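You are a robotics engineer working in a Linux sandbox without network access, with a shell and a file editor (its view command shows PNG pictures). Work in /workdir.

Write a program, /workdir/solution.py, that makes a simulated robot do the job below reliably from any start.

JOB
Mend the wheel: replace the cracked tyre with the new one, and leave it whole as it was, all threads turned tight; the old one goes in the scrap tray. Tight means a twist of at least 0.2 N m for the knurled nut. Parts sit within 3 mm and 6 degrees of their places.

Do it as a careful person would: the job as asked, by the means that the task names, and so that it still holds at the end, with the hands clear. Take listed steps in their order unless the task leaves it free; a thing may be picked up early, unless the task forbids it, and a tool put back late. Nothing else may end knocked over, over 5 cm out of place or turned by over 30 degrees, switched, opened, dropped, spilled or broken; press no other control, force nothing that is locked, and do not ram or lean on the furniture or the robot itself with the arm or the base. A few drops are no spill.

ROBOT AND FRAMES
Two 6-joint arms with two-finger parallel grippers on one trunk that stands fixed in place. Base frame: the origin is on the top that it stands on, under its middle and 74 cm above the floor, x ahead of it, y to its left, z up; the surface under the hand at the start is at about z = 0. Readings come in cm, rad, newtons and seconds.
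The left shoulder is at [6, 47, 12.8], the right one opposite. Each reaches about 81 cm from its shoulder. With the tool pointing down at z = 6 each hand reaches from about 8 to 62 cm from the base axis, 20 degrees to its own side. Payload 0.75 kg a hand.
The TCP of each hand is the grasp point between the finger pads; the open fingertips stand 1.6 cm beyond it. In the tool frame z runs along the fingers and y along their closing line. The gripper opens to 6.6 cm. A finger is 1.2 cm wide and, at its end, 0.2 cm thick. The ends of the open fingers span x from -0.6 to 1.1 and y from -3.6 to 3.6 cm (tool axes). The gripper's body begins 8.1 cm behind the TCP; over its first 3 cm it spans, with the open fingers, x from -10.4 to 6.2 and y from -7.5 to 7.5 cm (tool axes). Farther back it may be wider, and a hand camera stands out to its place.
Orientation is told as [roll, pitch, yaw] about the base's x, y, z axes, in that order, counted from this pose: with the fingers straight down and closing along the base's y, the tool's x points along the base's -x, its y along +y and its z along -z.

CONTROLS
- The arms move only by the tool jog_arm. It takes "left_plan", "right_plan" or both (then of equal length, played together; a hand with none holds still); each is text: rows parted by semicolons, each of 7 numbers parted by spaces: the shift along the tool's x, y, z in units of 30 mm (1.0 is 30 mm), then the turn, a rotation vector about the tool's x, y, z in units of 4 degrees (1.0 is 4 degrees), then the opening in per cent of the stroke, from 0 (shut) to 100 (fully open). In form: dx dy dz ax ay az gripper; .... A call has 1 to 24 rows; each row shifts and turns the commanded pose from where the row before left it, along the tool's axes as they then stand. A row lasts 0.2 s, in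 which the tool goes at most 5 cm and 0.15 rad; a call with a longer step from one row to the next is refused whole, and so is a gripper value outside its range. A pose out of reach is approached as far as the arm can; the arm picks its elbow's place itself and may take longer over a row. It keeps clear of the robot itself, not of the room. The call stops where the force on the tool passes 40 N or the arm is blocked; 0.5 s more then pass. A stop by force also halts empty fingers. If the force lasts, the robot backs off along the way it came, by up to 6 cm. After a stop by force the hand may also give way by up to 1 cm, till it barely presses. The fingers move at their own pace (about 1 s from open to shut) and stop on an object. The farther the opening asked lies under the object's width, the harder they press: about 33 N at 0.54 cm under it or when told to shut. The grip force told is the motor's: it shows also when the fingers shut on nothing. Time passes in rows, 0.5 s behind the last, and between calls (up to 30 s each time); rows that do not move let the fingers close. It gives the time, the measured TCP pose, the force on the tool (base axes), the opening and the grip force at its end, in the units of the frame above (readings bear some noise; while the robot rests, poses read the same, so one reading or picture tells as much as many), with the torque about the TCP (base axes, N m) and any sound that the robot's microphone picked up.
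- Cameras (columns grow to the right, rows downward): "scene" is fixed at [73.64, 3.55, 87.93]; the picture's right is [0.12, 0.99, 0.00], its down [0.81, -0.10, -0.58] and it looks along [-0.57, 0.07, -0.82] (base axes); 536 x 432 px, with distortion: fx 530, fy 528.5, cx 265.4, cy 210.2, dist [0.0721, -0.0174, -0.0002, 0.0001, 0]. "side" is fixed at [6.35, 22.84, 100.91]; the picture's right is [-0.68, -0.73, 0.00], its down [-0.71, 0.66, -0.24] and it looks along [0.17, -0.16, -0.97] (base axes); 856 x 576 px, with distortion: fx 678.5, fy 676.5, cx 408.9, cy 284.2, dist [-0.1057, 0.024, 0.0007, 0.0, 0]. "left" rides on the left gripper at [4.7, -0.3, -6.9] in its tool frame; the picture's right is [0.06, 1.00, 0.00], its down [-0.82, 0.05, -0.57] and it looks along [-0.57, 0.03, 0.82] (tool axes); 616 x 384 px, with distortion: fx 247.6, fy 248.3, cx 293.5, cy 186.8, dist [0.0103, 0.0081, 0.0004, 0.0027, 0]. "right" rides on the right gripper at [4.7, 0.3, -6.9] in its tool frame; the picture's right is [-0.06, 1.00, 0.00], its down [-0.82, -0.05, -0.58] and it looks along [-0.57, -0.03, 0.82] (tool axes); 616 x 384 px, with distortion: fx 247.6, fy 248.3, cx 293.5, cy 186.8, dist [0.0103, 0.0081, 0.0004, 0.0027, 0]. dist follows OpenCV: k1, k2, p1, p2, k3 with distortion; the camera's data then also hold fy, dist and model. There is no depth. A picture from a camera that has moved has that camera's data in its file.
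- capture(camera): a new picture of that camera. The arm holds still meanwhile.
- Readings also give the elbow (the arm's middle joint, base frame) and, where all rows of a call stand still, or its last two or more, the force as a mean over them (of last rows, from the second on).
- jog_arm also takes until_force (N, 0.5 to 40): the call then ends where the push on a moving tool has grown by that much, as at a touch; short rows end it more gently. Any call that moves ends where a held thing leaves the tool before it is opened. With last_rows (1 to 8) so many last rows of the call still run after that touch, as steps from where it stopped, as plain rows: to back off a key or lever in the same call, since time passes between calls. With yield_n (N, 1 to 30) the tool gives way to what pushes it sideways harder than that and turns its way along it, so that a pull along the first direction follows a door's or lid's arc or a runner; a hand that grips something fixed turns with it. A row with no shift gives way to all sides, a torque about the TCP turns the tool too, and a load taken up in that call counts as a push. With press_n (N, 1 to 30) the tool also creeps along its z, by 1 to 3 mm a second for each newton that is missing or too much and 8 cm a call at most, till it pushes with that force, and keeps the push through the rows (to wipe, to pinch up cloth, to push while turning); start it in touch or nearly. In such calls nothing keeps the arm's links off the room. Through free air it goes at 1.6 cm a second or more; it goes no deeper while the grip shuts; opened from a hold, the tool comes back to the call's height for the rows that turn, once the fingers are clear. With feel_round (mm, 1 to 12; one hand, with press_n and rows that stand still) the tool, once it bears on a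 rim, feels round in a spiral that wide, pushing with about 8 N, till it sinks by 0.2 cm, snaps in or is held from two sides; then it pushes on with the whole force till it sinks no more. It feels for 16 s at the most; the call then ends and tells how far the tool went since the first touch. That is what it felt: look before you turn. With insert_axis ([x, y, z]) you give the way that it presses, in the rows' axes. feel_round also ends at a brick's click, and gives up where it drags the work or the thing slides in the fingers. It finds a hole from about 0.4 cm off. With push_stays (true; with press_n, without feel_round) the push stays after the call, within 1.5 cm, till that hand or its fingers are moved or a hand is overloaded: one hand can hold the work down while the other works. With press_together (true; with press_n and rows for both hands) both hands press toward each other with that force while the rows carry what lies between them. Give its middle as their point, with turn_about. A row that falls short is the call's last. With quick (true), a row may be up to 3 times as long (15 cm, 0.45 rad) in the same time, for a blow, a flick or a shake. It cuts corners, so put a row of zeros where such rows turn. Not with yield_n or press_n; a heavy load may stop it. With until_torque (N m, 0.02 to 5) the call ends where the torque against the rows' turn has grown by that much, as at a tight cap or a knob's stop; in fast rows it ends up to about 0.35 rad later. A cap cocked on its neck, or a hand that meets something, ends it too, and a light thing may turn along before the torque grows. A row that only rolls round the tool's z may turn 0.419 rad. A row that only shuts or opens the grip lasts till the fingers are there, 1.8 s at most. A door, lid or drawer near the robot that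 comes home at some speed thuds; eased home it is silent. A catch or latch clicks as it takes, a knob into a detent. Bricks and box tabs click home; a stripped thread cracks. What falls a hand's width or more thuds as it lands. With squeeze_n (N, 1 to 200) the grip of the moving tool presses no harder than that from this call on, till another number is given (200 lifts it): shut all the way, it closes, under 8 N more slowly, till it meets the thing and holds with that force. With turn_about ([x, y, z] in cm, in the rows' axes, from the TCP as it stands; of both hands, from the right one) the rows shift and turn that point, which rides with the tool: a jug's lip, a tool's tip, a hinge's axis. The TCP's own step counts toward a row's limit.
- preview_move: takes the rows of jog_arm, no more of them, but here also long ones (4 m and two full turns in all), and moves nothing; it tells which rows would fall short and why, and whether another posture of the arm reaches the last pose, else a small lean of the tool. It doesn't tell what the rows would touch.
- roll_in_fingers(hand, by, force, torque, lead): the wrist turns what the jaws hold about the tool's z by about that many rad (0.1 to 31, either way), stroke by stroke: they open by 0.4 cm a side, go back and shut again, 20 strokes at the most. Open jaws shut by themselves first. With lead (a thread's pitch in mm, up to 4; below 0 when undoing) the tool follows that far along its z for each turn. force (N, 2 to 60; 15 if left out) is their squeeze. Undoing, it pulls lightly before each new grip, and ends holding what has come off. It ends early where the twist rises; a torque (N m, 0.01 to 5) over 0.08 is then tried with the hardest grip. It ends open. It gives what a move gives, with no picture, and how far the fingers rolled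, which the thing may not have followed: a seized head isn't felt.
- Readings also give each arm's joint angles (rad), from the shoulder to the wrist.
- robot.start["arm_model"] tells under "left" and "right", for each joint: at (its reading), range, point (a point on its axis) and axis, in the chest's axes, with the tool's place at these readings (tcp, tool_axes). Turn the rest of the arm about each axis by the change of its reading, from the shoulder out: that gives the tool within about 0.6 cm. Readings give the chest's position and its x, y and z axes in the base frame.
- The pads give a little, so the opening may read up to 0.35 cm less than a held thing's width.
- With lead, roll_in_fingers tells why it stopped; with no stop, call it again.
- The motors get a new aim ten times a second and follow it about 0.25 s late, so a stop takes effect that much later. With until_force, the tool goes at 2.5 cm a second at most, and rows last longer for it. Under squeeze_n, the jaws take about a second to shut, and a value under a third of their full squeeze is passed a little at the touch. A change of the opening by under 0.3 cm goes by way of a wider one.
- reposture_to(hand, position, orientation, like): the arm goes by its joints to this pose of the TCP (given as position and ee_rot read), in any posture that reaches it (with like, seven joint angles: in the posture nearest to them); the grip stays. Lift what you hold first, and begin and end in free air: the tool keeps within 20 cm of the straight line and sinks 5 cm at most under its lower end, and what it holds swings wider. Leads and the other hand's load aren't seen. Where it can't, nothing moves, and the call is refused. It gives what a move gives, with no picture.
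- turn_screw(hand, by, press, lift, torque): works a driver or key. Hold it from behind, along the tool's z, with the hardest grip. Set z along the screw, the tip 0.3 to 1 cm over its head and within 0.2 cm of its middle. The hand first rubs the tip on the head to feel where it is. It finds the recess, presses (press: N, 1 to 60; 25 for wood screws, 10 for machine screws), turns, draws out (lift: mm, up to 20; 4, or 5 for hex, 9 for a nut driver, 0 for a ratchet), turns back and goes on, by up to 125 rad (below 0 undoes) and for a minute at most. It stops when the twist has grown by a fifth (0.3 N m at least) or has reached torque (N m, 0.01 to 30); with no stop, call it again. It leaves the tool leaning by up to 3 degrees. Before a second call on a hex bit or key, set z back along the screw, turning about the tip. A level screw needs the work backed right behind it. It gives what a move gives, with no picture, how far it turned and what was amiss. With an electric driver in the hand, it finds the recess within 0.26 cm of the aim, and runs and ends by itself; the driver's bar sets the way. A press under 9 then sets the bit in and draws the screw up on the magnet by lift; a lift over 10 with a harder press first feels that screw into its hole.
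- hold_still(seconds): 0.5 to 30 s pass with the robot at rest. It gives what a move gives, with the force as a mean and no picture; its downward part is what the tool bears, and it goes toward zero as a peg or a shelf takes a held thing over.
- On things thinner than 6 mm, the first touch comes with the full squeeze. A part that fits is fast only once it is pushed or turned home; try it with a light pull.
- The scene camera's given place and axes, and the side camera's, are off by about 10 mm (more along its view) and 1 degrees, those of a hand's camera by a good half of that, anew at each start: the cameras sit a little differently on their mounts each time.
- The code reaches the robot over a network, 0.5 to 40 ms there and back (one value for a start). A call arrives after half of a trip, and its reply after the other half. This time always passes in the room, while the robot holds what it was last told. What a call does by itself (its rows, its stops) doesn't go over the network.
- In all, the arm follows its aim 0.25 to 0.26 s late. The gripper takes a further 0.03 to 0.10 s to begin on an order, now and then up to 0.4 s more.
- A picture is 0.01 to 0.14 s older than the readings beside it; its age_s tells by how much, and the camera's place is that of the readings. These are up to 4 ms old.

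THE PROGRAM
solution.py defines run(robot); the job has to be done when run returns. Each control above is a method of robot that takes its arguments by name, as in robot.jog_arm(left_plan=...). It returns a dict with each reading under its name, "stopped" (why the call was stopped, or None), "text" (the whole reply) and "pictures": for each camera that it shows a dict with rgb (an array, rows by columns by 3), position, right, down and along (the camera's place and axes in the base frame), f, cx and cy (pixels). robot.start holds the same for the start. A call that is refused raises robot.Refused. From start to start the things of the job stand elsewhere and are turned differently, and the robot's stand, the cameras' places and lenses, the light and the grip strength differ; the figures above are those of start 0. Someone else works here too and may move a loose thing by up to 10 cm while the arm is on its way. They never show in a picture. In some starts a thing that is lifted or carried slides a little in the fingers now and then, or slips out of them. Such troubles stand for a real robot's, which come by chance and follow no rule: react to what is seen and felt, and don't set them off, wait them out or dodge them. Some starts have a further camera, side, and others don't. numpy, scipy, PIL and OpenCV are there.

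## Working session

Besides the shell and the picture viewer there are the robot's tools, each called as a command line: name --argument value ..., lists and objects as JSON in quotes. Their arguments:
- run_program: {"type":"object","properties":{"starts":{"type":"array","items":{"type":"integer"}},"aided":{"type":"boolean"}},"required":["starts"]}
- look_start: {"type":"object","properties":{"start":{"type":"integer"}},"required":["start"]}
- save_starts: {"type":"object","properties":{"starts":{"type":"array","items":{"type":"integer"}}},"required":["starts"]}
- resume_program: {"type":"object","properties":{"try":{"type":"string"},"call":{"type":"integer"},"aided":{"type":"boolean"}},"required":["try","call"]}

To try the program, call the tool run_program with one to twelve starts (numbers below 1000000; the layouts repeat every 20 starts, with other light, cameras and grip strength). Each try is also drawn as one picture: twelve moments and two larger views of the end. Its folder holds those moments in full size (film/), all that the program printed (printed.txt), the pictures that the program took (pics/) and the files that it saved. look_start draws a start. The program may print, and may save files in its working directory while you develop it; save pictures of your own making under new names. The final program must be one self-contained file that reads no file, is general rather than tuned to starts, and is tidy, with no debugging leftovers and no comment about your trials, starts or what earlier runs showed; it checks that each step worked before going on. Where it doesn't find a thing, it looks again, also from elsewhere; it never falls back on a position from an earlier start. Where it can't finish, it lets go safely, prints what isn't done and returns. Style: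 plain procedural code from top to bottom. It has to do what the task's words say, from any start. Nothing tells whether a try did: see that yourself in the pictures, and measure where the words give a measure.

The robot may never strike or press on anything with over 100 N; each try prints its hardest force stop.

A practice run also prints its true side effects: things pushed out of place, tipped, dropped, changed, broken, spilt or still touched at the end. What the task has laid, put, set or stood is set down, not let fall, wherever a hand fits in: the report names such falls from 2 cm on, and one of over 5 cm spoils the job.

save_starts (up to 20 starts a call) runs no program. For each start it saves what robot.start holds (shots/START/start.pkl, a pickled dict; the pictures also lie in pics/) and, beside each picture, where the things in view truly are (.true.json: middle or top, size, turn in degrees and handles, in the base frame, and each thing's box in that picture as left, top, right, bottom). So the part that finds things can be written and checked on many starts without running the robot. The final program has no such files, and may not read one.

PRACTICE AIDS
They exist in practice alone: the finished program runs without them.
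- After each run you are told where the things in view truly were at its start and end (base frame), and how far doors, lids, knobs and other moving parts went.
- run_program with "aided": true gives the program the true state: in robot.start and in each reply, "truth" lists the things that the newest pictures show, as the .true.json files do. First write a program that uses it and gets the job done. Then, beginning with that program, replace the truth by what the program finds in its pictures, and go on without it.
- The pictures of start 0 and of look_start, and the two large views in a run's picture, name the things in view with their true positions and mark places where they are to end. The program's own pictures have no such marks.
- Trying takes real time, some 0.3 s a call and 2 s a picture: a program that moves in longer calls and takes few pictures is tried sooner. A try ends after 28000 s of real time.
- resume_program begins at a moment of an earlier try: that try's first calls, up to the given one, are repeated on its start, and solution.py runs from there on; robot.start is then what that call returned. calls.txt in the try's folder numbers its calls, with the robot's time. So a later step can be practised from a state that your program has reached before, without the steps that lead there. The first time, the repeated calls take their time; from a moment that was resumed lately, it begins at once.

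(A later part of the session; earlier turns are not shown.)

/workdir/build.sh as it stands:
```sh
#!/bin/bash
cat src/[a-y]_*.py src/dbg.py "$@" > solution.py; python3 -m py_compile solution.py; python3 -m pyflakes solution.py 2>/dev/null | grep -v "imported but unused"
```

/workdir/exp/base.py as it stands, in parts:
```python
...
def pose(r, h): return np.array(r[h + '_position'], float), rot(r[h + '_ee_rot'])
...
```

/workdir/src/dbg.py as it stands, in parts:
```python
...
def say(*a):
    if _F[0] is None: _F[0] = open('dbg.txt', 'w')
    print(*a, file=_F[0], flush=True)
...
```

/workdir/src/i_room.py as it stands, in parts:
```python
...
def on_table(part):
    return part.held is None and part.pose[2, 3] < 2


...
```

```bash
cd /workdir && cat src/k_handle.py src/l_steps.py
```

```text
# ---------------------------------------------------------------- taking and setting down

def use(job, arm):
    """Sends the other arm out of the way."""
    if job.working not in (None, arm):
        rest(job, job.working)
    job.working = arm
    return arm


def close_on(job, part):
    """Shuts the fingers on the part. False, with the fingers open again, if it is not between them."""
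    arm = part.arm
    held = inv(true_pose(arm)) @ part.pose
    set_fingers(job, arm, 0, squeeze_n=200)
    part.held = held
    if not see_held(job, part):
        let_go(job, part)
    return part.held is not None


def let_go(job, part, opening=None):
    arm = part.arm
    part.pose, part.held = true_pose(arm) @ part.held, None
    set_fingers(job, arm, opening or part.kind.opening)
    arm.aim = arm.q


def height_of(part):
    return (true_pose(part.arm) @ part.held)[2, 3]


def bear_down(job, part, goal, beyond, force):
    """Lowers the held part toward `beyond` under the goal until it rests. Tells how far over the goal that is."""
    T = shift(z=-beyond) @ goal @ inv(part.held)
    for _ in range(4):
        before = height_of(part)
        stopped = move(job, part.arm, T, 0.25, True, until_force=force)["stopped"]
        if not stopped or height_of(part) < goal[2, 3] + 0.15 or height_of(part) > before - 0.1:
            break
    return height_of(part) - goal[2, 3]


def choose_grip(job, part, sides):
    """The yaw, and the side of a tyre, at which the part is best taken from the table."""
    def worth(grip):
        off_hole = abs(wrapped(grip[0] - bearing(part.pose[:3, 0]) - part.grip_yaw)) if part.kind is PLATE else 0
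        return ease(job, part.arm, part, grip_pose(part, place_of(part.pose), *grip)) - 2 * off_hole
    yaws = bearing(part.pose[:3, 0]) + part.grip_yaw + np.radians(np.arange(0, 360, 10))
    grip = max(((yaw, side) for yaw in yaws for side in sides), key=worth)
    say('   grip', np.degrees(wrapped(grip[0])), grip[1], ease(job, part.arm, part, grip_pose(part, place_of(part.pose), *grip)))  #D
    if ease(job, part.arm, part, grip_pose(part, place_of(part.pose), *grip)) < 0:
        raise Stuck(f"there is no room to take the {part.name}")
    return grip


def try_to_take(job, part, sides):
    """One go at taking the part from the table, looking at it again at each stage."""
    arm, planned = part.arm, place_of(part.pose)
    grip = choose_grip(job, part, sides)

    def hand(above):
        return grip_pose(part, part.pose[:3, 3] + above * UP, *grip)

    arm.opening = part.kind.opening
    travel(job, arm, at_height(hand(0), TRAVEL_HEIGHT))
    if not see_on_table(job, picture(job, arm), part, 12):
        return search(job, part)
    if norm(place_of(part.pose) - planned) > 3:
        return False
    move(job, arm, hand(4))
    if not see_on_table(job, picture(job, arm), part, 3):
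        return search(job, part)
    settle(job, arm, hand(3.5), 0.3, 3)
    move(job, arm, hand(0), 0.5, until_force=10)
    if not see_near(job, picture(job, arm), part, part.pose):
        return search(job, part)
    if norm(hand(0)[:3, 3] - true_pose(arm)[:3, 3]) > 0.9:
        return False
    settle(job, arm, hand(0), 0.1, 4)
    return close_on(job, part)


def take_from_table(job, part, sides=(1,)):
    use(job, part.arm)
    for _ in range(6):
        if try_to_take(job, part, sides):
            return
    raise Stuck(f"the {part.name} could not be taken from the table")


def carry(job, part, goal):
    """Brings the held part to this pose. False if it has left the fingers."""
    for _ in range(3):
        arrived = travel(job, part.arm, goal @ inv(part.held))
        if not see_held(job, part):
            let_go(job, part)
            return False
        if arrived:
            return True
    raise Stuck(f"something is in the way of the {part.name}")


def upright(part, p, yaw):
    """The pose of the held part when it stands at p with the hand turned to this yaw."""
    lean = turn_of(Rotation.align_vectors([UP], [hand_pose(p, yaw)[:3, :3] @ part.held[:3, 2]])[0].as_matrix())
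    return frame(turn(lean) @ hand_pose(p, yaw)[:3, :3] @ part.held[:3, :3], p)


def easiest(job, part, p):
    """The pose at p in which the held part is most easily set down."""
    poses = [upright(part, p, yaw) for yaw in np.radians(np.arange(0, 360, 15))]
    return max(poses, key=lambda pose: ease(job, part.arm, part, pose @ inv(part.held)))


def park(job, part):
    """Sets the held part down on its spot on the table."""
    arm = part.arm
    for _ in range(3):
        goal = easiest(job, part, part.spots[-1])
        if not carry(job, part, shift(z=4) @ goal):
            raise Stuck(f"the {part.name} was dropped")
        goal = upright(part, part.spots[-1], yaw_of(true_pose(arm)))
        move(job, arm, shift(z=1) @ goal @ inv(part.held))
        if bear_down(job, part, goal, 0.8, 5) < 0.8:
            let_go(job, part)
            rise(job, arm, 7)
            if not see_on_table(job, picture(job, arm), part, 5):
                search(job, part)
            return
        if not choose_spot(job, part, [arm]):
            break
    raise Stuck(f"there is no place for the {part.name}")


# ---------------------------------------------------------------- the steps of the job

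STROKE = 2.75


def make_part(name, kind, home):
    return SimpleNamespace(name=name, kind=kind, home=home, pose=home, fitted=True, held=None, arm=None,
                           spots=[], grip_yaw=0.0)


def best_find(pics, find):
    """The place, and the picture, of the best thing that find(picture) gives in any of the pictures."""
    found = [(score, p, pic) for pic in pics for score, p in find(pic)[:1]]
    return max(found, key=lambda item: item[0])[1:] if found else (None, None)


def scene_picture(job):
    pic = job.robot.capture(camera="scene")["pictures"]["scene"]
    DEBUG(job, "picture", dict(arm=None, pic=pic))  #D
    return dict(pic, pose=camera_pose(pic))


def get_to_know(job, arm):
    """Measures the camera's place on the hand, then the hand's place by the wheel. Gives the pictures."""
    use(job, arm)
    at_rest, pics = arm.q, []
    for opening in (2.6, 4.5, 6.6):
        set_fingers(job, arm, opening)
        pics.append(picture(job, arm))
    arm.mount, share = fit_mount(pics, inv(arm.read) @ camera_pose(pics[-1]))
    say('mount', dg(untwist(arm.mount)), share)  #D
    wheel, views = place_of(job.wheel), []
    for back, z, roll in ((7, 18, 0), (4, 16, 0), (7, 19, 0.5), (6, 18, -0.5), (9, 21, 0)):
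        yaw = outward(arm, wheel) + roll
        travel(job, arm, hand_pose(wheel - back * heading(yaw) + z * UP, yaw))
        views += filter(None, [sight_wheel(job, arm, first=not views)])
        if len(views) == 2:
            hide_fingers(pics[-1], arm.mount)
            return views + [dict(pics[-1], pose=true_pose(arm, at_rest) @ arm.mount)]
    raise Stuck(f"the {arm.name} hand does not see the wheel")


def survey(job):
    for arm in job.arms.values():
        rest(job, arm)
    first = job.robot.start["pictures"]["scene"]
    pics = [dict(first, pose=camera_pose(first)), scene_picture(job)]
    wheel, pic = best_find(pics, lambda pic: find_plates(pic, PLATE_SEAT, [25, 0], 25))
    if wheel is None:
        raise Stuck("the wheel is not to be seen")
    guess = flat(wheel, stud_bearing(pic, wheel, NUT_SEAT + 2))
    pose = best_fit(pic, wheel_outline([0, 1, 2]), [guess], [0.5, 0.5, 0.01, 0.001, 0.001, 0.1], (4, 3, 2, 2)).pose
    job.wheel = flat(place_of(pose), bearing(pose[:3, 0]))
    job.nuts = [make_part("nut", NUT, job.wheel @ shift(*stud + NUT_SEAT * UP)) for stud in STUDS]
    job.plate = make_part("plate", PLATE, job.wheel @ shift(z=PLATE_SEAT))
    job.old_tyre = make_part("cracked tyre", OLD_TYRE, job.wheel @ shift(z=TYRE_SEAT))
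    job.new_tyre = make_part("new tyre", NEW_TYRE, job.old_tyre.home)
    job.parts = job.nuts + [job.plate, job.old_tyre, job.new_tyre]
    views = [pic for arm in job.arms.values() for pic in get_to_know(job, arm)]
    tyre = best_find(pics, lambda pic: find_new_tyres(pic, 0, wheel, 45))[0]
    tray = best_find(pics, lambda pic: find_trays(pic, wheel, 45))[0]
    if tyre is None or tray is None:
        raise Stuck("the new tyre or the tray is not to be seen")
    job.new_tyre.pose, job.new_tyre.fitted, job.tray = flat(tyre), False, flat(tray, bearing(job.wheel[:3, 0]))
    job.new_tyre.arm, job.old_tyre.arm = (min(job.arms.values(), key=lambda arm: norm(p - foot_of(arm)))
                                          for p in (tyre, tray))
    map_table(job, pics + views)
    for part in [job.plate] + job.nuts:
        if not choose_spot(job, part, job.arms.values()):
            raise Stuck(f"there is no place for the {part.name}")
        say('spot', part.name, part.arm.name, part.spots)  #D


def over_stud(arm, nut, z):
    """The hand's pose, at the wrist's present roll, that holds the nut with its foot at this height."""
    return grip_pose(nut, place_of(nut.home) + z * UP, yaw_of(true_pose(arm)))


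def unscrew(job, nut, turns):
    """Turns the nut anticlockwise, stroke by stroke, and keeps hold of it at the end."""
    arm, left = nut.arm, turns * 2 * np.pi
    for stroke in range(int(turns * 1.5) + 2):
        arm.opening = NUT.opening
        wind(job, arm, -STROKE)
        settle(job, arm, over_stud(arm, nut, nut.pose[2, 3]), 0.15, 5)
        arm.opening = 0
        turned = wind(job, arm, np.clip(left - STROKE, 0, STROKE), squeeze_n=25 if stroke == 0 else 12)
        if abs(arm.gap - NUT.width) > 0.4:
            raise Stuck("a nut is not between the fingers")
        nut.pose = at_height(nut.pose, min(nut.pose[2, 3] + turned / 2 / np.pi * PITCH, THREAD_TOP))
        left -= turned
        if left < 0.2:
            return
    raise Stuck("a nut does not turn")


def take_nut_off(job, nut):
    arm = use(job, nut.arm)
    arm.opening = NUT.opening
    travel(job, arm, grip_pose(nut, nut.home[:3, 3] + 3 * UP, outward(arm, nut.home[:3, 3])))
    sight_wheel(job, arm)
    nut.fitted = False
    for turns in (6.3, 2, 2, 3):
        unscrew(job, nut, turns)
        if close_on(job, nut):
            move(job, arm, shift(z=1.8) @ true_pose(arm), 0.4, until_force=12)
            if see_held(job, nut) and height_of(nut) > STUD_TOP:
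                return park(job, nut)
            let_go(job, nut)
            nut.pose = at_height(nut.home, THREAD_TOP)
    raise Stuck("a nut does not come off")


def take_nuts_off(job):
    for nut in sorted(job.nuts, key=lambda nut: nut.arm is job.plate.arm):
        take_nut_off(job, nut)
        checkpoint(job, 'off%d' % sum(not n.fitted for n in job.nuts))  #D


def take_plate_off(job):
    plate, arm = job.plate, use(job, job.plate.arm)
    centre, turned = plate.home[:3, 3], bearing(job.wheel[:3, 0])
    plate.grip_yaw = min(np.radians([60, 180, 300]), key=lambda a: abs(wrapped(a + turned - outward(arm, centre))))
    hand = grip_pose(plate, centre, turned + plate.grip_yaw)
    arm.opening = PLATE.opening
    for _ in range(3):
        travel(job, arm, shift(z=3) @ hand)
        sight_wheel(job, arm)
        move(job, arm, hand, 0.5, until_force=10)
        settle(job, arm, hand, 0.08, 5)
        if close_on(job, plate):
            move(job, arm, shift(z=3) @ true_pose(arm), 0.3, until_force=20)
            if see_held(job, plate) and height_of(plate) > STUD_TOP:
                plate.fitted = False
                return park(job, plate)
            bear_down(job, plate, plate.home, 0.3, 6)
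            let_go(job, plate)
            plate.pose = plate.home
    raise Stuck("the plate does not come off")


def hub_grips(job, tyre):
    """Yaws and sides, best first, at which the tyre's arm holds it on the hub with a finger between two spokes."""
    def worth(grip):
        T = grip_pose(tyre, tyre.home[:3, 3], *grip)
        mast = norm(apply(T, BODY)[:, :2], axis=1).min() - MAST_RADIUS
        return min(reach_to_spare(tyre.arm, at_height(T, TRAVEL_HEIGHT)), 4) + min(mast, 4) - abs(roll_of(tyre.arm, T))
    gaps = bearing(job.wheel[:3, 0]) + np.radians([60, 180, 300])
    return sorted(((gap - side * np.pi / 2, side) for gap in gaps for side in (1, -1)), key=worth, reverse=True)


def find_tray(job, arm):
    arm.opening = 6.6
    for T in viewpoints(job, arm, place_of(job.tray)):
        travel(job, arm, T)
        if see_tray(job, arm):
            return
    raise Stuck("the tray is not to be seen")


def pull_tyre_off(job, tyre):
    arm = tyre.arm
    arm.opening = OLD_TYRE.opening
    for ahead in (0, 0.1, -0.1, 0.2):
        hand = grip_pose(tyre, tyre.home[:3, 3], *hub_grips(job, tyre)[0]) @ shift(x=-ahead)
        travel(job, arm, shift(z=4) @ hand)
        settle(job, arm, shift(z=3.5) @ hand, 0.2, 3)
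        move(job, arm, hand, 0.5, until_force=10)
        settle(job, arm, hand, 0.08, 6)
        if close_on(job, tyre):
            start = true_pose(arm)
            for z in (1.3, 2.6, 4.2):
                if move(job, arm, shift(z=z) @ start, 0.3, True, until_force=18)["stopped"]:
                    break
            if see_held(job, tyre) and height_of(tyre) > PLATE_SEAT - 0.2:
                return
            bear_down(job, tyre, tyre.home, 0.3, 12)
            let_go(job, tyre)
            tyre.pose = tyre.home
    raise Stuck("the cracked tyre does not come off")


def scrap_old_tyre(job):
    tyre, arm = job.old_tyre, use(job, job.old_tyre.arm)
    find_tray(job, arm)
    pull_tyre_off(job, tyre)
    tyre.fitted = False
    for _ in range(4):
        place = place_of(job.tray)
        if not carry(job, tyre, shift(z=TRAY_HEIGHT + 1) @ easiest(job, tyre, place + TRAY_FLOOR * UP)):
            raise Stuck("the cracked tyre was dropped")
        if see_tray(job, arm) and norm(place_of(job.tray) - place) < 1:
            goal = upright(tyre, place_of(job.tray) + TRAY_FLOOR * UP, yaw_of(true_pose(arm)))
            settle(job, arm, shift(z=TRAY_HEIGHT + 0.5) @ goal @ inv(tyre.held), 0.3, 3)
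            if bear_down(job, tyre, goal, 0.8, 6) < 0.8:
                let_go(job, tyre, 3.4)
                rise(job, arm, TRAVEL_HEIGHT)
                return
    raise Stuck("the cracked tyre does not go into the tray")


def fit_new_tyre(job):
    tyre, arm = job.new_tyre, job.new_tyre.arm
    yaw, side = hub_grips(job, tyre)[0]
    take_from_table(job, tyre, [side])
    if not carry(job, tyre, upright(tyre, place_of(job.wheel) + (STUD_TOP + 1) * UP, yaw)):
        raise Stuck("the new tyre was dropped")
    goal = upright(tyre, tyre.home[:3, 3], yaw)
    for _ in range(4):
        settle(job, arm, at_height(goal, PLATE_SEAT + 0.7) @ inv(tyre.held), 0.1, 5)
        if bear_down(job, tyre, goal, 0.3, 10) < 0.4:
            break
    let_go(job, tyre)
    rise(job, arm, 14)
    see_near(job, picture(job, arm), tyre, tyre.home)
    tyre.fitted = True


def fit_plate(job):
    plate, arm = job.plate, job.plate.arm
    take_from_table(job, plate)
    goal = next(pose for pose in (plate.home @ flat([0, 0, 0], angle) for angle in np.radians([0, 120, 240]))
                if abs(roll_of(arm, pose @ inv(plate.held))) < 2.6)
    if not carry(job, plate, at_height(goal, STUD_TOP + 1.5)):
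        raise Stuck("the plate was dropped")
    checkpoint(job, 'plate_over')  #D
    for _ in range(5):
        settle(job, arm, at_height(goal, STUD_TOP + 0.5) @ inv(plate.held), 0.06, 6)
        if bear_down(job, plate, goal, 0.3, 6) < 0.3:
            break
        say(true_things(job, 'clamp'))  #D
    let_go(job, plate)
    rise(job, arm, 14)
    see_near(job, picture(job, arm), plate, goal)
    plate.fitted = True


def fit_nut(job, nut):
    arm, stud = nut.arm, place_of(nut.home)
    take_from_table(job, nut)
    if not carry(job, nut, upright(nut, stud + (STUD_TOP + 2) * UP, outward(arm, stud))):
        raise Stuck("a nut was dropped")
    checkpoint(job, 'nut_over%d' % sum(n.fitted for n in job.nuts))  #D
    goal = upright(nut, stud + THREAD_TOP * UP, outward(arm, stud))
    for _ in range(5):
        settle(job, arm, at_height(goal, STUD_TOP + 0.4) @ inv(nut.held), 0.05, 6)
        if bear_down(job, nut, goal, 0.3, 5) < 0.25:
            break
        say(true_things(job, 'nut'))  #D
    see_held(job, nut)
    z = THREAD_TOP
    for stroke in range(12):
        arm.opening = 0
        turned = -wind(job, arm, -STROKE, squeeze_n=12, until_torque=0.2)
        z = max(z - turned / 2 / np.pi * PITCH, NUT_SEAT)
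        say('   turned', turned, true_things(job, 'nut'))  #D
        if job.reply["stopped"]:
            break
        arm.opening = NUT.opening
        wind(job, arm, STROKE)
        settle(job, arm, over_stud(arm, nut, z), 0.15, 5)
    call(job, "hold_still", seconds=0.5)
    let_go(job, nut)
    nut.fitted = True
    rise(job, arm, 15)


def fit_nuts(job):
    for nut in sorted(job.nuts, key=lambda nut: nut.arm is not job.plate.arm):
        if not nut.fitted:
            fit_nut(job, nut)


def finish(job):
    rest(job, job.working)


STEPS = [("find the parts", survey), ("take the nuts off", take_nuts_off), ("take the plate off", take_plate_off),
         ("scrap the cracked tyre", scrap_old_tyre), ("fit the new tyre", fit_new_tyre),
         ("fit the plate", fit_plate), ("fit and tighten the nuts", fit_nuts), ("clear the hands", finish)]


def run(robot):
    arms = None if RESUME else {name: make_arm(robot.start, name) for name in ("left", "right")}
    job = load_state(robot, RESUME[0]) if RESUME else SimpleNamespace(robot=robot, arms=arms, working=None, parts=[])
    for done, (name, step) in enumerate(STEPS):
        if RESUME and done < RESUME[1]: continue  #D
        try:
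            say('=====', name)  #D
            step(job)
            checkpoint(job, 'step%d' % (done + 1))  #D
        except (Stuck, robot.Refused) as trouble:
            say('STUCK', trouble, true_things(job))  #D
            print(f"Stopped: {trouble}. Not done: {', '.join(name for name, _ in STEPS[done:])}.")
            return
    print("The wheel is mended.")
```

View /workdir/start0/pics/000_scene.png

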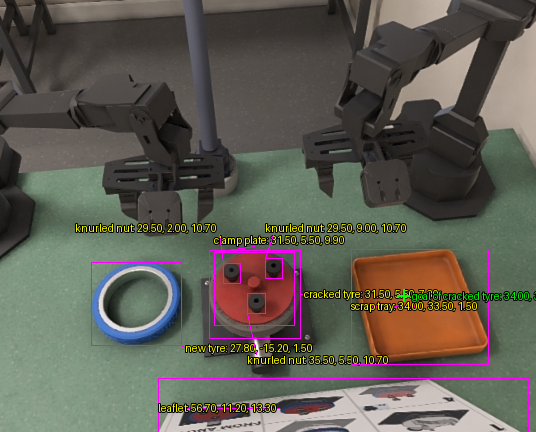

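run_program --starts '[0,4,9]' --aided true

```text
start 0: the program crashed; ended at 22 s after 24 calls; force stops 0; side effects: none; picture: runs/020_start0/film.png
truly, at the start (base frame, cm): new tyre middle [27.8, -15.2, 1.5], turned -81.0 degrees; clamp plate middle [31.5, 5.5, 9.9], turned -90.0 degrees; knurled nut middle [35.5, 5.5, 10.7], turned -90.0 degrees; knurled nut middle [29.5, 9.0, 10.7], turned -90.0 degrees; knurled nut middle [29.5, 2.0, 10.7], turned -90.0 degrees; cracked tyre middle [31.5, 5.5, 7.3], turned -90.0 degrees; scrap top [34.0, 33.5, 0.4], turned -90.0 degrees; scrap tray middle [34.0, 33.5, 1.5], turned -90.0 degrees; leaflet middle [56.7, 11.2, 13.3], turned -90.0 degrees
truly, at the end (base frame, cm): new tyre middle [27.8, -15.2, 1.5], turned -81.0 degrees; clamp plate middle [31.5, 5.5, 9.9], turned -90.0 degrees; knurled nut middle [35.5, 5.5, 10.7], turned -90.0 degrees; knurled nut middle [29.5, 9.0, 10.7], turned -90.0 degrees; knurled nut middle [29.5, 2.0, 10.7], turned -90.0 degrees; cracked tyre middle [31.5, 5.5, 7.3], turned -90.0 degrees; scrap top [34.0, 33.5, 0.4], turned -90.0 degrees; scrap tray middle [34.0, 33.5, 1.5], turned -90.0 degrees; leaflet middle [56.7, 11.2, 13.3], turned -90.0 degrees
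Traceback (most recent call last):
  File "solution.py", line 1340, in run
    step(job)
    ~~~~^^^^^
  File "solution.py", line 1119, in survey
    if not choose_spot(job, part, job.arms.values()):
           ~~~~~~~~~~~^^^^^^^^^^^^^^^^^^^^^^^^^^^^^^
  File "solution.py", line 799, in choose_spot
    scores = spot_scores(job, arm, part) + min(spare, 5)
             ~~~~~~~~~~~^^^^^^^^^^^^^^^^
  File "solution.py", line 786, in spot_scores
    for p in other.spots + [place_of(other.pose)] * on_table(other):
                           ~~~~~~~~~~~~~~~~~~~~~~~^~~~~~~~~~~~~~~~~
TypeError: can't multiply sequence by non-int of type 'numpy.bool'

start 4: the program crashed; ended at 23 s after 24 calls; force stops 0; side effects: none; picture: runs/020_start4/film.png
truly, at the start (base frame, cm): new tyre middle [29.5, -26.2, 1.5], turned -115.0 degrees; clamp plate middle [26.5, -4.5, 9.9], turned -90.0 degrees; knurled nut middle [30.5, -4.5, 10.7], turned -90.0 degrees; knurled nut middle [24.5, -1.0, 10.7], turned -90.0 degrees; knurled nut middle [24.5, -8.0, 10.7], turned -90.0 degrees; cracked tyre middle [26.5, -4.5, 7.3], turned -90.0 degrees; scrap top [29.0, 23.5, 0.4], turned -90.0 degrees; leaflet middle [56.3, 1.5, 13.3], turned -105.0 degrees; scrap tray middle [29.0, 23.5, 1.5], turned -90.0 degrees
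truly, at the end (base frame, cm): new tyre middle [29.5, -26.2, 1.5], turned -115.0 degrees; clamp plate middle [26.5, -4.5, 9.9], turned -90.0 degrees; knurled nut middle [30.5, -4.5, 10.7], turned -90.0 degrees; knurled nut middle [24.5, -1.0, 10.7], turned -90.0 degrees; knurled nut middle [24.5, -8.0, 10.7], turned -90.0 degrees; cracked tyre middle [26.5, -4.5, 7.3], turned -90.0 degrees; scrap top [29.0, 23.5, 0.4], turned -90.0 degrees; scrap tray middle [29.0, 23.5, 1.5], turned -90.0 degrees; leaflet middle [56.3, 1.5, 13.3], turned -105.0 degrees
Traceback (most recent call last):
  File "solution.py", line 1340, in run
    step(job)
    ~~~~^^^^^
  File "solution.py", line 1119, in survey
    if not choose_spot(job, part, job.arms.values()):
           ~~~~~~~~~~~^^^^^^^^^^^^^^^^^^^^^^^^^^^^^^
  File "solution.py", line 799, in choose_spot
    scores = spot_scores(job, arm, part) + min(spare, 5)
             ~~~~~~~~~~~^^^^^^^^^^^^^^^^
  File "solution.py", line 786, in spot_scores
    for p in other.spots + [place_of(other.pose)] * on_table(other):
                           ~~~~~~~~~~~~~~~~~~~~~~~^~~~~~~~~~~~~~~~~
TypeError: can't multiply sequence by non-int of type 'numpy.bool'

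start 9: the program crashed; ended at 22 s after 24 calls; force stops 0; side effects: none; picture: runs/020_start9/film.png
truly, at the start (base frame, cm): new tyre middle [28.9, -23.2, 1.5], turned 142.0 degrees; clamp plate middle [26.5, 0.5, 9.9], turned -90.0 degrees; knurled nut middle [30.5, 0.5, 10.7], turned -90.0 degrees; knurled nut middle [24.5, 4.0, 10.7], turned -90.0 degrees; knurled nut middle [24.5, -3.0, 10.7], turned -90.0 degrees; cracked tyre middle [26.5, 0.5, 7.3], turned -90.0 degrees; scrap top [29.0, 28.5, 0.4], turned -90.0 degrees; scrap tray middle [29.0, 28.5, 1.5], turned -90.0 degrees; leaflet middle [55.6, 3.1, 13.3], turned -100.0 degrees
truly, at the end (base frame, cm): new tyre middle [28.9, -23.2, 1.5], turned 142.0 degrees; clamp plate middle [26.5, 0.5, 9.9], turned -90.0 degrees; knurled nut middle [30.5, 0.5, 10.7], turned -90.0 degrees; knurled nut middle [24.5, 4.0, 10.7], turned -90.0 degrees; knurled nut middle [24.5, -3.0, 10.7], turned -90.0 degrees; cracked tyre middle [26.5, 0.5, 7.3], turned -90.0 degrees; scrap top [29.0, 28.5, 0.4], turned -90.0 degrees; scrap tray middle [29.0, 28.5, 1.5], turned -90.0 degrees; leaflet middle [55.6, 3.1, 13.3], turned -100.0 degrees
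Traceback (most recent call last):
  File "solution.py", line 1340, in run
    step(job)
    ~~~~^^^^^
  File "solution.py", line 1119, in survey
    if not choose_spot(job, part, job.arms.values()):
           ~~~~~~~~~~~^^^^^^^^^^^^^^^^^^^^^^^^^^^^^^
  File "solution.py", line 799, in choose_spot
    scores = spot_scores(job, arm, part) + min(spare, 5)
             ~~~~~~~~~~~^^^^^^^^^^^^^^^^
  File "solution.py", line 786, in spot_scores
    for p in other.spots + [place_of(other.pose)] * on_table(other):
                           ~~~~~~~~~~~~~~~~~~~~~~~^~~~~~~~~~~~~~~~~
TypeError: can't multiply sequence by non-int of type 'numpy.bool'
```

```bash
cd /workdir && python3 - <<'E'
import re
p='src/i_room.py'; s=open(p).read()
s=s.replace("return part.held is None and part.pose[2, 3] < 2","return part.held is None and bool(part.pose[2, 3] < 2)")
open(p,'w').write(s)
p='src/l_steps.py'; s=open(p).read()
s=s.replace('''            return
    print("The wheel is mended.")''','''            return
        except Exception:  #D
            import traceback; say(traceback.format_exc()); return  #D
    print("The wheel is mended.")''')
open(p,'w').write(s)
E
./build.sh; cat runs/020_start0/dbg.txt | cut -c1-220
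```

```text
===== find the parts
#1 t=2.0 jog_ l [32.17 37.58 24.07] yaw -19.9 lean [ 0.  -0.3] F [ 4.8 -0.9  2. ] T [0.11, 0.05, 0.01] gap 6.6 0.2  
#2 t=4.7 jog_ r [ 32.16 -37.52  24.29] yaw 19.9 lean [0.1 0.9] F [3.6 1.2 3.3] T [-0.1, 0.1, 0.02] gap 6.59 0.0  
#3 picture 
#4 t=5.9 jog_ l [32.13 37.6  24.02] yaw -20.0 lean [-0.2 -0.5] F [ 3.4 -1.5  1.2] T [0.01, 0.01, -0.01] gap 2.58 0.1  
#5 picture left
#6 t=7.0 jog_ l [32.08 37.56 24.01] yaw -20.0 lean [-0.2 -0.5] F [ 3.  -1.6  2.2] T [0.07, 0.04, 0.02] gap 4.52 0.1  
#7 picture left
#8 t=8.1 jog_ l [32.08 37.59 24.  ] yaw -20.0 lean [-0.2 -0.5] F [ 2.6 -0.4  1.6] T [-0.06, -0.01, -0.02] gap 6.61 0.1  
#9 picture left
mount [  3.94  -0.41  -5.99 -28.85 -26.53  83.49] 0.9141414141414141
#10 t=10.7 jog_ l [29.72 12.11 17.65] yaw -56.0 lean [0.3 0.7] F [-3.1  4.6 -2.3] T [-0.07, -0.1, -0.03] gap 6.61 0.2  
#11 picture left
   wheel 178 0.77 [ 1.99  1.04 -0.17  0.76 -0.15  0.52]
#12 t=12.0 jog_ l [31.03  9.78 15.85] yaw -58.2 lean [-0.3  0.6] F [-3.1  5.3 -1.9] T [0.09, 0.04, -0.01] gap 6.61 0.1  
#13 picture left
   wheel 198 0.79 [ 0.01 -0.   -0.01  0.01  0.   -0.06]
#14 t=14.6 jog_ l [33.82 37.88 24.26] yaw -20.1 lean [ 0.6 -1.3] F [ 3.9 -1.   2.2] T [-0.02, -0.12, -0.01] gap 6.61 0.0  
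#15 t=15.7 jog_ r [ 32.06 -37.53  24.25] yaw 20.0 lean [-0.  1.] F [ 2.5  1.5 -0.5] T [-0.01, -0.09, 0.01] gap 2.6 0.1  
#16 picture right
#17 t=16.8 jog_ r [ 32.06 -37.53  24.25] yaw 20.0 lean [-0.  1.] F [ 1.9  0.8 -0.7] T [0.01, -0.04, -0.02] gap 4.51 0.1  
#18 picture right
#19 t=17.8 jog_ r [ 32.06 -37.53  24.26] yaw 20.0 lean [-0.  1.] F [ 1.8  0.8 -0.9] T [0.01, -0.03, 0.04] gap 6.56 0.0  
#20 picture right
mount [  4.82   0.19  -7.05 -26.85 -28.43  90.2 ] 0.9722222222222222
#21 t=20.7 jog_ r [29.95  0.16 16.97] yaw 62.9 lean [ 0.1 -1.3] F [-2.6 -6.6 -2.5] T [0.1, 0.03, 0.0] gap 6.56 0.2  
#22 picture right
   wheel 193 0.80 [ 1.96  1.23 -0.33 -1.61 -3.26 -0.2 ]
#23 t=22.0 jog_ r [31.7   2.87 15.67] yaw 62.9 lean [ 0.2 -0.4] F [-5.2 -7.8 -2.3] T [-0.1, 0.0, -0.01] gap 6.56 0.1  
#24 picture right
   wheel 179 0.75 [-0.01  0.   -0.02 -0.03 -0.04 -0.06]
```

run_program --starts '[0,4]' --aided true

```text
start 0: the program ran to its end; ended at 760 s after 460 calls; force stops 0; side effects: none; picture: runs/021_start0/film.png
truly, at the start (base frame, cm): new tyre middle [27.8, -15.2, 1.5], turned -81.0 degrees; clamp plate middle [31.5, 5.5, 9.9], turned -90.0 degrees; knurled nut middle [35.5, 5.5, 10.7], turned -90.0 degrees; knurled nut middle [29.5, 9.0, 10.7], turned -90.0 degrees; knurled nut middle [29.5, 2.0, 10.7], turned -90.0 degrees; cracked tyre middle [31.5, 5.5, 7.3], turned -90.0 degrees; scrap top [34.0, 33.5, 0.4], turned -90.0 degrees; scrap tray middle [34.0, 33.5, 1.5], turned -90.0 degrees; leaflet middle [56.7, 11.2, 13.3], turned -90.0 degrees
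truly, at the end (base frame, cm): new tyre middle [31.4, 5.4, 7.3], turned -90.0 degrees; clamp plate middle [31.6, 5.5, 9.9], turned -90.0 degrees; knurled nut middle [35.5, 5.5, 10.7], turned 58.0 degrees; knurled nut middle [29.5, 9.0, 10.7], turned 72.0 degrees; knurled nut middle [29.5, 2.0, 10.7], turned 78.0 degrees; cracked tyre middle [34.0, 33.3, 1.9], turned -16.0 degrees; scrap top [34.0, 33.5, 0.4], turned -90.0 degrees; scrap tray middle [34.0, 33.5, 1.5], turned -90.0 degrees; leaflet middle [56.7, 11.2, 13.3], turned -90.0 degrees; induction plate middle [26.5, -80.0, 14.3], turned -90.0 degrees
The wheel is mended.

start 4: the program ran to its end; ended at 420 s after 244 calls; force stops 0; side effects: none; picture: runs/021_start4/film.png
truly, at the start (base frame, cm): new tyre middle [29.5, -26.2, 1.5], turned -115.0 degrees; clamp plate middle [26.5, -4.5, 9.9], turned -90.0 degrees; knurled nut middle [30.5, -4.5, 10.7], turned -90.0 degrees; knurled nut middle [24.5, -1.0, 10.7], turned -90.0 degrees; knurled nut middle [24.5, -8.0, 10.7], turned -90.0 degrees; cracked tyre middle [26.5, -4.5, 7.3], turned -90.0 degrees; scrap top [29.0, 23.5, 0.4], turned -90.0 degrees; leaflet middle [56.3, 1.5, 13.3], turned -105.0 degrees; scrap tray middle [29.0, 23.5, 1.5], turned -90.0 degrees
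truly, at the end (base frame, cm): new tyre middle [26.5, -4.5, 7.3], turned -107.0 degrees; clamp plate middle [41.0, -43.1, 1.1], turned -150.0 degrees; knurled nut middle [13.3, -18.7, 1.4], turned 123.0 degrees; knurled nut middle [42.0, 39.8, 1.4], turned 149.0 degrees; knurled nut middle [4.4, -20.0, 1.4], turned 122.0 degrees; cracked tyre middle [28.8, 23.3, 1.9], turned -105.0 degrees; scrap top [29.0, 23.5, 0.4], turned -90.0 degrees; scrap tray middle [29.0, 23.5, 1.5], turned -90.0 degrees
Stopped: the plate was dropped. Not done: fit the plate, fit and tighten the nuts, clear the hands.
```

```bash
cd /workdir && awk '/===== fit the new tyre/,0' runs/021_start0/dbg.txt | grep -v "picture" | cut -c1-260 | head -110
```

```text
===== fit the new tyre
#215 t=382.5 jog_ l [34.3  38.06 24.25] yaw -19.8 lean [ 0.3 -0.2] F [-3.8  1.1 -3.2] T [-0.05, -0.14, 0.03] gap 3.41 0.0  
   grip 40.00000000000001 -1 18.92896968863814
#216 t=384.6 jog_ r [ 34.22 -19.11  15.75] yaw 39.9 lean [-0.5 -0.4] F [-2.7 -2.8 -1.2] T [-0.09, 0.09, 0.0] gap 3.85 0.1  
   see new tyre 160 0.98 [ 29.3  -14.45  -0.13   0.3    0.8    0.  ]
#218 t=386.2 jog_ r [ 33.74 -19.14   5.87] yaw 39.8 lean [ 0.  -0.2] F [0.1 0.4 1.5] T [-0.09, 0.0, 0.02] gap 3.85 0.1  
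   see new tyre 74 0.86 [ 29.2  -14.38  -0.11   0.92   0.28   0.  ]
#220 t=388.5 jog_ r [ 33.73 -19.23   1.98] yaw 39.9 lean [0.4 0.2] F [0.8 1.1 1.4] T [-0.08, 0.07, -0.01] gap 3.85 0.2 {'until_force': 10} 
   see new tyre 59 0.77 [ 29.24 -14.34  -0.08   1.18  -0.35  -0.  ]
#222 t=389.7 jog_ r [ 33.68 -19.19   1.92] yaw 39.7 lean [0.1 0.3] F [-0.4  0.6  6. ] T [-0.17, 0.01, -0.05] gap 1.93 33.0 {'squeeze_n': 200} 
   held new tyre 50 0.91 [-0.09 -0.1   0.17  1.29 -0.7   0.02] tilt 1.4
#224 t=391.4 jog_ r [ 33.95 -19.35  15.39] yaw 39.7 lean [-0.4 -0.3] F [ 1.5  0.5 -5.5] T [-0.12, -0.22, 0.04] gap 1.93 32.2  
#225 t=392.4 jog_ r [ 33.67 -19.29  16.15] yaw 39.7 lean [0.1 0.2] F [ 2.9  1.3 -4.1] T [-0.22, -0.1, 0.02] gap 1.93 32.9  
#226 t=394.5 jog_ r [37.09  1.02 16.03] yaw 29.6 lean [-1.5 -0.8] F [-2.3 -3.3 -3.8] T [-0.17, -0.18, 0.01] gap 1.92 33.3  
#227 t=395.4 jog_ r [37.    0.93 13.24] yaw 30.0 lean [-1.5 -0.6] F [ 7.  11.  -2.2] T [-0.26, -0.07, 0.01] gap 1.92 33.4  
   held new tyre 51 0.89 [ 0.04  0.01  0.01 -0.2  -0.24 -0.01] tilt 1.6
#229 t=396.5 jog_ r [36.78  0.83 11.52] yaw 30.0 lean [-1.7 -0.4] F [ 4.6  6.  -4.5] T [-0.15, -0.1, 0.0] gap 1.92 33.0  
#230 t=397.4 jog_ r [36.84  0.99 12.24] yaw 30.0 lean [-1.3  0. ] F [-6.2 -8.4 -4.5] T [-0.07, -0.13, -0.01] gap 1.92 32.9  
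#231 t=398.3 jog_ r [36.8   0.84 11.48] yaw 30.0 lean [-1.5 -0.9] F [ 0.3  0.6 -2.1] T [-0.14, -0.08, -0.01] gap 1.92 32.3  
#232 t=399.2 jog_ r [36.83  0.85 11.59] yaw 29.9 lean [-1.6 -0.9] F [-5.3 -8.3 -4.2] T [-0.08, -0.2, 0.02] gap 1.92 32.5  
#233 t=400.1 jog_ r [36.89  0.71 10.92] yaw 30.0 lean [-2.1 -1.2] F [ 7.3 11.2 -1.7] T [-0.34, -0.08, -0.01] gap 1.92 32.6  
#234 t=404.7 jog_ r [36.97  0.75  8.09] yaw 29.8 lean [-1.5 -0.2] F [ 0.5  0.5 -1.2] T [-0.14, -0.02, -0.07] gap 1.92 33.3 {'until_force': 10} 
#235 t=405.6 jog_ r [36.82  0.74  7.95] yaw 30.3 lean [-1.8 -0.2] F [-3.1 -2.9  1.1] T [-0.04, -0.02, 0.01] gap 3.81 0.1  
#236 t=406.7 jog_ r [37.    0.78 14.25] yaw 29.8 lean [-1.3  0.2] F [-5.5 -8.2 -2.3] T [0.03, -0.08, -0.01] gap 3.81 0.0  
   see new tyre 103 0.80 [33.33  6.29  5.77  1.17  0.07 -0.06]
STATE step5 after call 237
===== fit the plate
#238 t=407.6 jog_ r [36.98  0.86 16.1 ] yaw 29.9 lean [-1.5 -0.1] F [-4.3 -7.  -2.5] T [0.08, -0.06, 0.01] gap 3.81 0.1  
#239 t=410.6 jog_ r [ 32.76 -35.92  24.34] yaw 20.2 lean [0.7 0.8] F [3.1 1.5 1.5] T [0.04, -0.12, -0.01] gap 3.81 0.0  
   grip -75.59417596663435 1 18.948816411112514
#240 t=413.1 jog_ l [14.08 19.29 15.85] yaw -75.7 lean [0.4 0.7] F [-1.2  3.3 -0.4] T [0.09, 0.03, -0.03] gap 4.0 0.1  
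   see plate 170 0.98 [ 13.97  18.97  -0.11  -0.04   0.43 -15.79]
#242 t=414.7 jog_ l [14.1  19.02  6.3 ] yaw -76.3 lean [ 0.3 -0.5] F [ 0.9 -1.   2.5] T [0.08, -0.05, 0.02] gap 4.0 0.0  
   see plate 96 1.00 [ 13.94  19.02  -0.04  -0.06   0.02 -15.72]
#244 t=415.6 jog_ l [13.95 19.16  5.56] yaw -75.3 lean [-0.2  0.6] F [-0.3  1.   0.6] T [0.06, 0.01, -0.01] gap 4.0 0.1  
#245 t=416.6 jog_ l [13.91 19.07  5.63] yaw -75.3 lean [-0.2  0.4] F [ 0.4 -3.  -1.4] T [0.13, 0.0, -0.01] gap 4.0 0.1  
#246 t=418.7 jog_ l [13.95 18.53  2.83] yaw -75.6 lean [ 0.3 -0.8] F [ 1.  -0.9  2.5] T [0.1, 0.07, 0.01] gap 4.0 0.1 {'until_force': 10} 
   see plate 69 0.99 [ 13.94  19.03  -0.01   0.07   0.01 -15.84]
#248 t=419.6 jog_ l [13.78 19.    2.23] yaw -75.7 lean [-0.1 -0.1] F [-0.4 -1.6  2.8] T [0.05, -0.03, -0.02] gap 4.0 0.0  
#249 t=420.6 jog_ l [13.88 19.12  2.15] yaw -75.7 lean [-0.1  0.1] F [-1.   0.4  1.9] T [-0.02, -0.03, 0.01] gap 4.0 0.0  
#250 t=421.5 jog_ l [13.95 19.15  2.16] yaw -75.9 lean [0.1 0.2] F [-0.2  0.9 -1. ] T [-0.1, 0.01, 0.04] gap 4.0 0.0  
#251 t=422.4 jog_ l [13.95 19.21  2.16] yaw -75.6 lean [0.1 0.4] F [-0.2  1.3 -1.3] T [-0.04, 0.02, 0.05] gap 4.0 0.0  
#252 t=423.5 jog_ l [13.96 19.21  2.17] yaw -75.3 lean [0.1 0.5] F [0.  1.8 0. ] T [-0.08, 0.03, 0.04] gap 1.87 33.4 {'squeeze_n': 200} 
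   held plate 65 0.97 [-0.04  0.07  0.02 -0.05 -0.15  0.34] tilt 0.5
#254 t=425.3 jog_ l [14.2  19.26 15.81] yaw -75.0 lean [0.1 1. ] F [-0.8 -0.4 -5.3] T [-0.02, -0.04, 0.02] gap 1.87 32.4  
#255 t=427.4 jog_ l [33.52  6.65 16.05] yaw -59.3 lean [-0.6  0.3] F [-4.   6.6 -3.2] T [0.0, -0.07, -0.02] gap 1.87 33.0  
#256 t=428.3 jog_ l [33.21  6.53 14.26] yaw -59.5 lean [-0.4  0.5] F [ 1.9 -1.8  0.1] T [0.01, 0.1, 0.02] gap 1.87 32.9  
   held plate 67 1.00 [-0.    0.01  0.    0.11  0.04 -0.2 ] tilt 0.5
STATE plate_over after call 257
#258 t=429.3 jog_ l [33.36  6.56 13.53] yaw -59.5 lean [0.1 0.5] F [ 0.2 -1.2  1. ] T [0.06, 0.07, 0.01] gap 1.87 33.0  
#259 t=430.3 jog_ l [33.15  6.59 12.81] yaw -59.7 lean [0.1 0.7] F [ 1.8 -2.9  0.3] T [0.11, -0.03, 0.02] gap 1.87 32.7  
#260 t=431.2 jog_ l [33.09  6.69 12.99] yaw -59.7 lean [-0.2  0.9] F [-2.2  3.9 -4.3] T [-0.06, -0.11, -0.01] gap 1.87 32.5  
#261 t=432.1 jog_ l [33.13  6.64 13.12] yaw -59.7 lean [-0.   0.8] F [-3.3  3.  -3.8] T [0.03, 0.02, -0.02] gap 1.87 32.5  
#262 t=433.0 jog_ l [33.2   6.38 13.5 ] yaw -59.7 lean [0.1 0.2] F [-3.   3.9 -4.3] T [-0.01, -0.03, 0.0] gap 1.87 33.1  
#263 t=433.9 jog_ l [33.25  6.52 13.28] yaw -59.7 lean [-0.1  0.3] F [ 2.8 -2.9 -0.7] T [0.02, -0.06, -0.05] gap 1.87 32.5  
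#264 t=435.6 jog_ l [33.21  6.58 12.5 ] yaw -59.7 lean [-0.3  0.7] F [-1.4  3.4 -2.8] T [-0.08, -0.12, 0.01] gap 1.87 33.3 {'until_force': 6} stopped in row 5 (left hand): the force on the tool changed by as much as was asked; the commanded pose now lies on th
#265 t=438.1 jog_ l [33.34  6.57 11.03] yaw -59.8 lean [-0.1  1. ] F [ 0.4  0.1 -0.6] T [-0.07, -0.19, -0.04] gap 1.87 33.2 {'until_force': 6} stopped in row 9 (left hand): the force on the tool changed by as much as was asked; the commanded pose now lies on t
#266 t=439.2 jog_ l [33.22  6.77 11.04] yaw -59.8 lean [-0.5  1.6] F [-2.2  3.9 -2.7] T [-0.14, -0.01, -0.01] gap 4.01 0.1  
#267 t=440.2 jog_ l [33.24  6.76 13.51] yaw -59.7 lean [-0.5  1.7] F [ 0.5 -0.4 -3.6] T [-0.04, -0.09, 0.0] gap 4.01 0.1  
   see plate 97 0.93 [33.45  6.4   8.86  0.17  0.   -0.21]
STATE step6 after call 268
===== fit and tighten the nuts
   grip 3.730897313171237 1 18.976940252430783
#269 t=441.4 jog_ l [33.31  6.74 15.95] yaw -59.7 lean [-0.7  1.9] F [-0.3 -0.4 -3.1] T [-0.08, -0.11, 0.0] gap 4.42 0.1  
#270 t=445.0 jog_ l [45.38 50.82 15.21] yaw 4.0 lean [-0.8 -2.7] F [-5.3 -0.1 -1.4] T [0.05, -0.09, 0.0] gap 4.42 0.0  
   see nut 79 0.88 [45.9  51.11  0.09 -0.15 -0.25 53.73]
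#272 t=446.3 jog_ l [46.29 51.19  7.2 ] yaw 3.5 lean [ 0.2 -0.2] F [1.2 0.  2.5] T [-0.08, 0.07, 0.01] gap 4.42 0.1  
   see nut 77 0.88 [45.83 51.05  0.07 -0.03 -0.17 53.73]
#274 t=447.3 jog_ l [45.77 51.1   6.09] yaw 3.5 lean [-0.   0.2] F [1.3 0.7 1.6] T [-0.05, 0.09, 0.03] gap 4.42 0.1  
#275 t=449.4 jog_ l [45.94 51.12  2.66] yaw 3.6 lean [0.1 0.3] F [0.  0.4 1.9] T [0.01, 0.08, -0.01] gap 4.42 0.1 {'until_force': 10} 
   see nut 67 0.68 [45.76 51.04  0.07  0.11  0.26 53.73]
#277 t=450.4 jog_ l [45.75 51.06  2.55] yaw 3.7 lean [-0.   0.1] F [ 6.1  1.2 -1.4] T [0.02, 0.09, -0.07] gap 4.42 0.0  
#278 t=451.5 jog_ l [45.72 50.96  2.59] yaw 3.7 lean [-0.  -0.1] F [ 4.1  1.  -0.1] T [0.03, -0.01, -0.01] gap 2.53 32.9 {'squeeze_n': 200} 
   held nut 54 0.82 [-0.03  0.02  0.07 -0.18  0.47  0.  ] tilt 0.7
#280 t=453.2 jog_ l [45.76 50.92 16.07] yaw 3.8 lean [-0.3 -0.3] F [ 0.3 -0.3 -3.5] T [0.06, -0.07, -0.03] gap 2.53 33.7  
#281 t=456.6 jog_ l [37.43  6.29 15.05] yaw -54.5 lean [1.3 1.3] F [-4.2  5.6 -2.6] T [-0.04, -0.1, -0.02] gap 2.53 33.0  
#282 t=457.5 jog_ l [37.47  6.47 14.94] yaw -54.5 lean [ 0.5 -0.4] F [ 5.3 -7.6  1.1] T [0.13, 0.02, 0.01] gap 2.53 32.8  
   held nut 51 0.78 [-0.    0.01  0.   -0.17 -0.03  0.  ] tilt 0.8
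STATE nut_over0 after call 283
#284 t=458.4 jog_ l [37.37  6.56 13.63] yaw -55.0 lean [ 0.1 -0.6] F [ 5.5 -7.1  0.6] T [0.08, -0.02, -0.02] gap 2.53 33.0  
#285 t=459.4 jog_ l [37.35  6.56 13.44] yaw -54.9 lean [ 0.1 -0.8] F [ 4.2 -6.4  1.3] T [0.07, 0.02, 0.0] gap 2.53 32.7  
#286 t=460.4 jog_ l [37.31  6.55 13.44] yaw -54.5 lean [ 0.  -0.9] F [ 0.3  0.  -0.2] T [-0.07, -0.11, -0.01] gap 2.53 32.9  
#287 t=461.5 jog_ l [37.28  6.63 13.48] yaw -54.4 lean [-0.2 -0.6] F [-3.5  5.  -3. ] T [-0.1, -0.11, -0.02] gap 2.53 33.1  
#288 t=462.4 jog_ l [37.31  6.53 13.78] yaw -54.6 lean [-0.  -0.9] F [-5.   6.2 -2.3] T [-0.12, -0.05, 0.01] gap 2.53 32.7  
#289 t=463.3 jog_ l [37.24  6.43 13.6 ] yaw -54.8 lean [ 0.1 -0.6] F [-4.   4.7 -1.8] T [0.0, 0.09, 0.01] gap 2.53 33.2  
#290 t=464.7 jog_ l [37.27  6.53 13.39] yaw -55.0 lean [ 0.3 -0.3] F [-4.7  5.  -1.6] T [-0.04, -0.03, -0.03] gap 2.53 32.8 {'until_force': 5} stopped in row 4 (left hand): the force on the tool changed by as much as was asked; the commanded pose now lies on t
#291 t=466.3 jog_ l [37.24  6.51 12.73] yaw -54.8 lean [-0.2  0.2] F [-2.5  4.7 -4.2] T [-0.15, -0.17, 0.04] gap 2.53 33.0 {'until_force': 5} stopped in row 5 (left hand): the force on the tool changed by as much as was asked; the commanded pose now lies on th
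#292 t=467.4 jog_ l [37.24  6.48 12.73] yaw -54.5 lean [-0.  -0.2] F [ 0.9 -0.6  0.7] T [0.04, -0.06, 0.01] gap 2.53 33.1 {'until_force': 5} stopped in row 3 (left hand): the force on the tool changed by as much as was asked; the commanded pose now lies on the
   held nut 54 0.81 [-0.01 -0.    0.04  0.12  0.39 -0.  ] tilt 1.1
#294 t=469.6 jog_ l [37.44  6.33 12.69] yaw 149.2 lean [ 0.4 -1.6] F [ 5.2 -6.7 -2. ] T [0.03, 0.03, 0.04] gap 2.58 14.2 {'squeeze_n': 12, 'until_torque': 0.2} 
   turned 2.7318908848842067 [('knurled n', [35.5, 5.5, 11.4], -68.0, 0), ('knurled n', [50.5, 48.1, 1.4], 158.0, 0), ('knurled n', [39.5, -25.6, 1.4], 61.0, 0)]
#296 t=474.3 jog_ l [37.28  6.53 12.68] yaw 102.6 lean [ 0.1 -1. ] F [-0.2  0.   0.2] T [-0.02, 0.01, 0.01] gap 4.38 0.1  
#297 t=475.2 jog_ l [37.31  6.45 12.3 ] yaw 103.2 lean [-0.  -0.8] F [-4.4  5.8 -0.9] T [-0.02, 0.02, 0.03] gap 4.38 0.1  
#298 t=476.2 jog_ l [37.35  6.33 12.53] yaw 102.9 lean [ 0.2 -0.1] F [-4.8  6.4 -2.3] T [-0.09, -0.01, 0.02] gap 4.38 0.0  
#299 t=480.9 jog_ l [37.36  6.36 12.38] yaw 148.5 lean [-0.1  0.5] F [-3.3  4.  -0.7] T [0.12, 0.06, -0.02] gap 2.55 9.7 {'squeeze_n': 12, 'until_torque': 0.2} 
   turned 5.486496482158383 [('knurled n', [35.5, 5.5, 11.3], -14.0, 0), ('knurled n', [50.5, 48.1, 1.4], 158.0, 0), ('knurled n', [39.5, -25.6, 1.4], 61.0, 0)]
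#301 t=484.8 jog_ l [37.37  6.28 12.45] yaw 102.5 lean [-0.1  0.2] F [-2.   2.  -0.1] T [-0.01, 0.04, -0.02] gap 4.35 0.0  
#302 t=489.5 jog_ l [37.21  6.45 12.33] yaw 148.9 lean [-0.4  0.7] F [-6.4  8.9 -0.1] T [-0.02, -0.12, 0.05] gap 2.58 9.3 {'squeeze_n': 12, 'until_torque': 0.2} 
   turned 5.471466363108695 [('knurled n', [35.5, 5.5, 11.2], 44.0, 0), ('knurled n', [50.5, 48.1, 1.4], 158.0, 0), ('knurled n', [39.5, -25.6, 1.4], 61.0, 0)]
#304 t=493.3 jog_ l [37.42  6.18 12.47] yaw 102.6 lean [0.1 0.1] F [ 1.1 -0.7  2. ] T [0.07, 0.09, -0.02] gap 4.36 0.1  
#305 t=494.3 jog_ l [37.38  6.21 12.26] yaw 103.0 lean [-0.1  0.2] F [ 1.6 -2.5  2.1] T [0.08, 0.08, 0.02] gap 4.36 0.1  
#306 t=495.2 jog_ l [37.44  6.38 12.13] yaw 103.0 lean [-0.2  0.2] F [ 4.1 -7.   1.1] T [0.06, 0.01, 0.0] gap 4.36 0.0  
#307 t=500.1 jog_ l [37.35  6.39 11.88] yaw 148.6 lean [-0.1  0.1] F [  6.6 -11.1   0.1] T [0.17, 0.04, 0.03] gap 2.48 9.8 {'squeeze_n': 12, 'until_torque': 0.2} 
   turned 5.4853507098950764 [('knurled n', [35.5, 5.5, 11.1], 91.0, 0), ('knurled n', [50.5, 48.1, 1.4], 158.0, 0), ('knurled n', [39.5, -25.6, 1.4], 61.0, 0)]
#309 t=504.2 jog_ l [37.39  6.61 12.05] yaw 103.0 lean [-0.3  0.1] F [ 1.  -2.5 -1. ] T [-0.05, -0.05, 0.01] gap 4.4 0.0  
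#310 t=505.2 jog_ l [37.41  6.62 12.07] yaw 103.4 lean [-0.3  0.1] F [ 3.9 -5.2 -0.3] T [-0.05, 0.06, -0.04] gap 4.4 0.1  
#311 t=506.1 jog_ l [37.21  6.52 11.92] yaw 103.2 lean [-0.1  0.2] F [-4.5  5.4 -0.9] T [-0.14, 0.02, 0.0] gap 4.4 0.1  
#312 t=507.0 jog_ l [37.33  6.39 12.34] yaw 102.9 lean [ 0.1 -0.1] F [-4.5  6.9 -1.6] T [-0.07, -0.03, 0.05] gap 4.4 0.1  
#313 t=511.9 jog_ l [37.45  6.32 12.25] yaw 148.9 lean [-0.   0.3] F [-1.7  2.2 -0.1] T [0.13, 0.02, 0.08] gap 2.59 10.1 {'squeeze_n': 12, 'until_torque': 0.2} 
   turned 5.481197479364033 [('knurled n', [35.5, 5.5, 11.0], 136.0, 0), ('knurled n', [50.5, 48.1, 1.4], 158.0, 0), ('knurled n', [39.5, -25.6, 1.4], 61.0, 0)]
```

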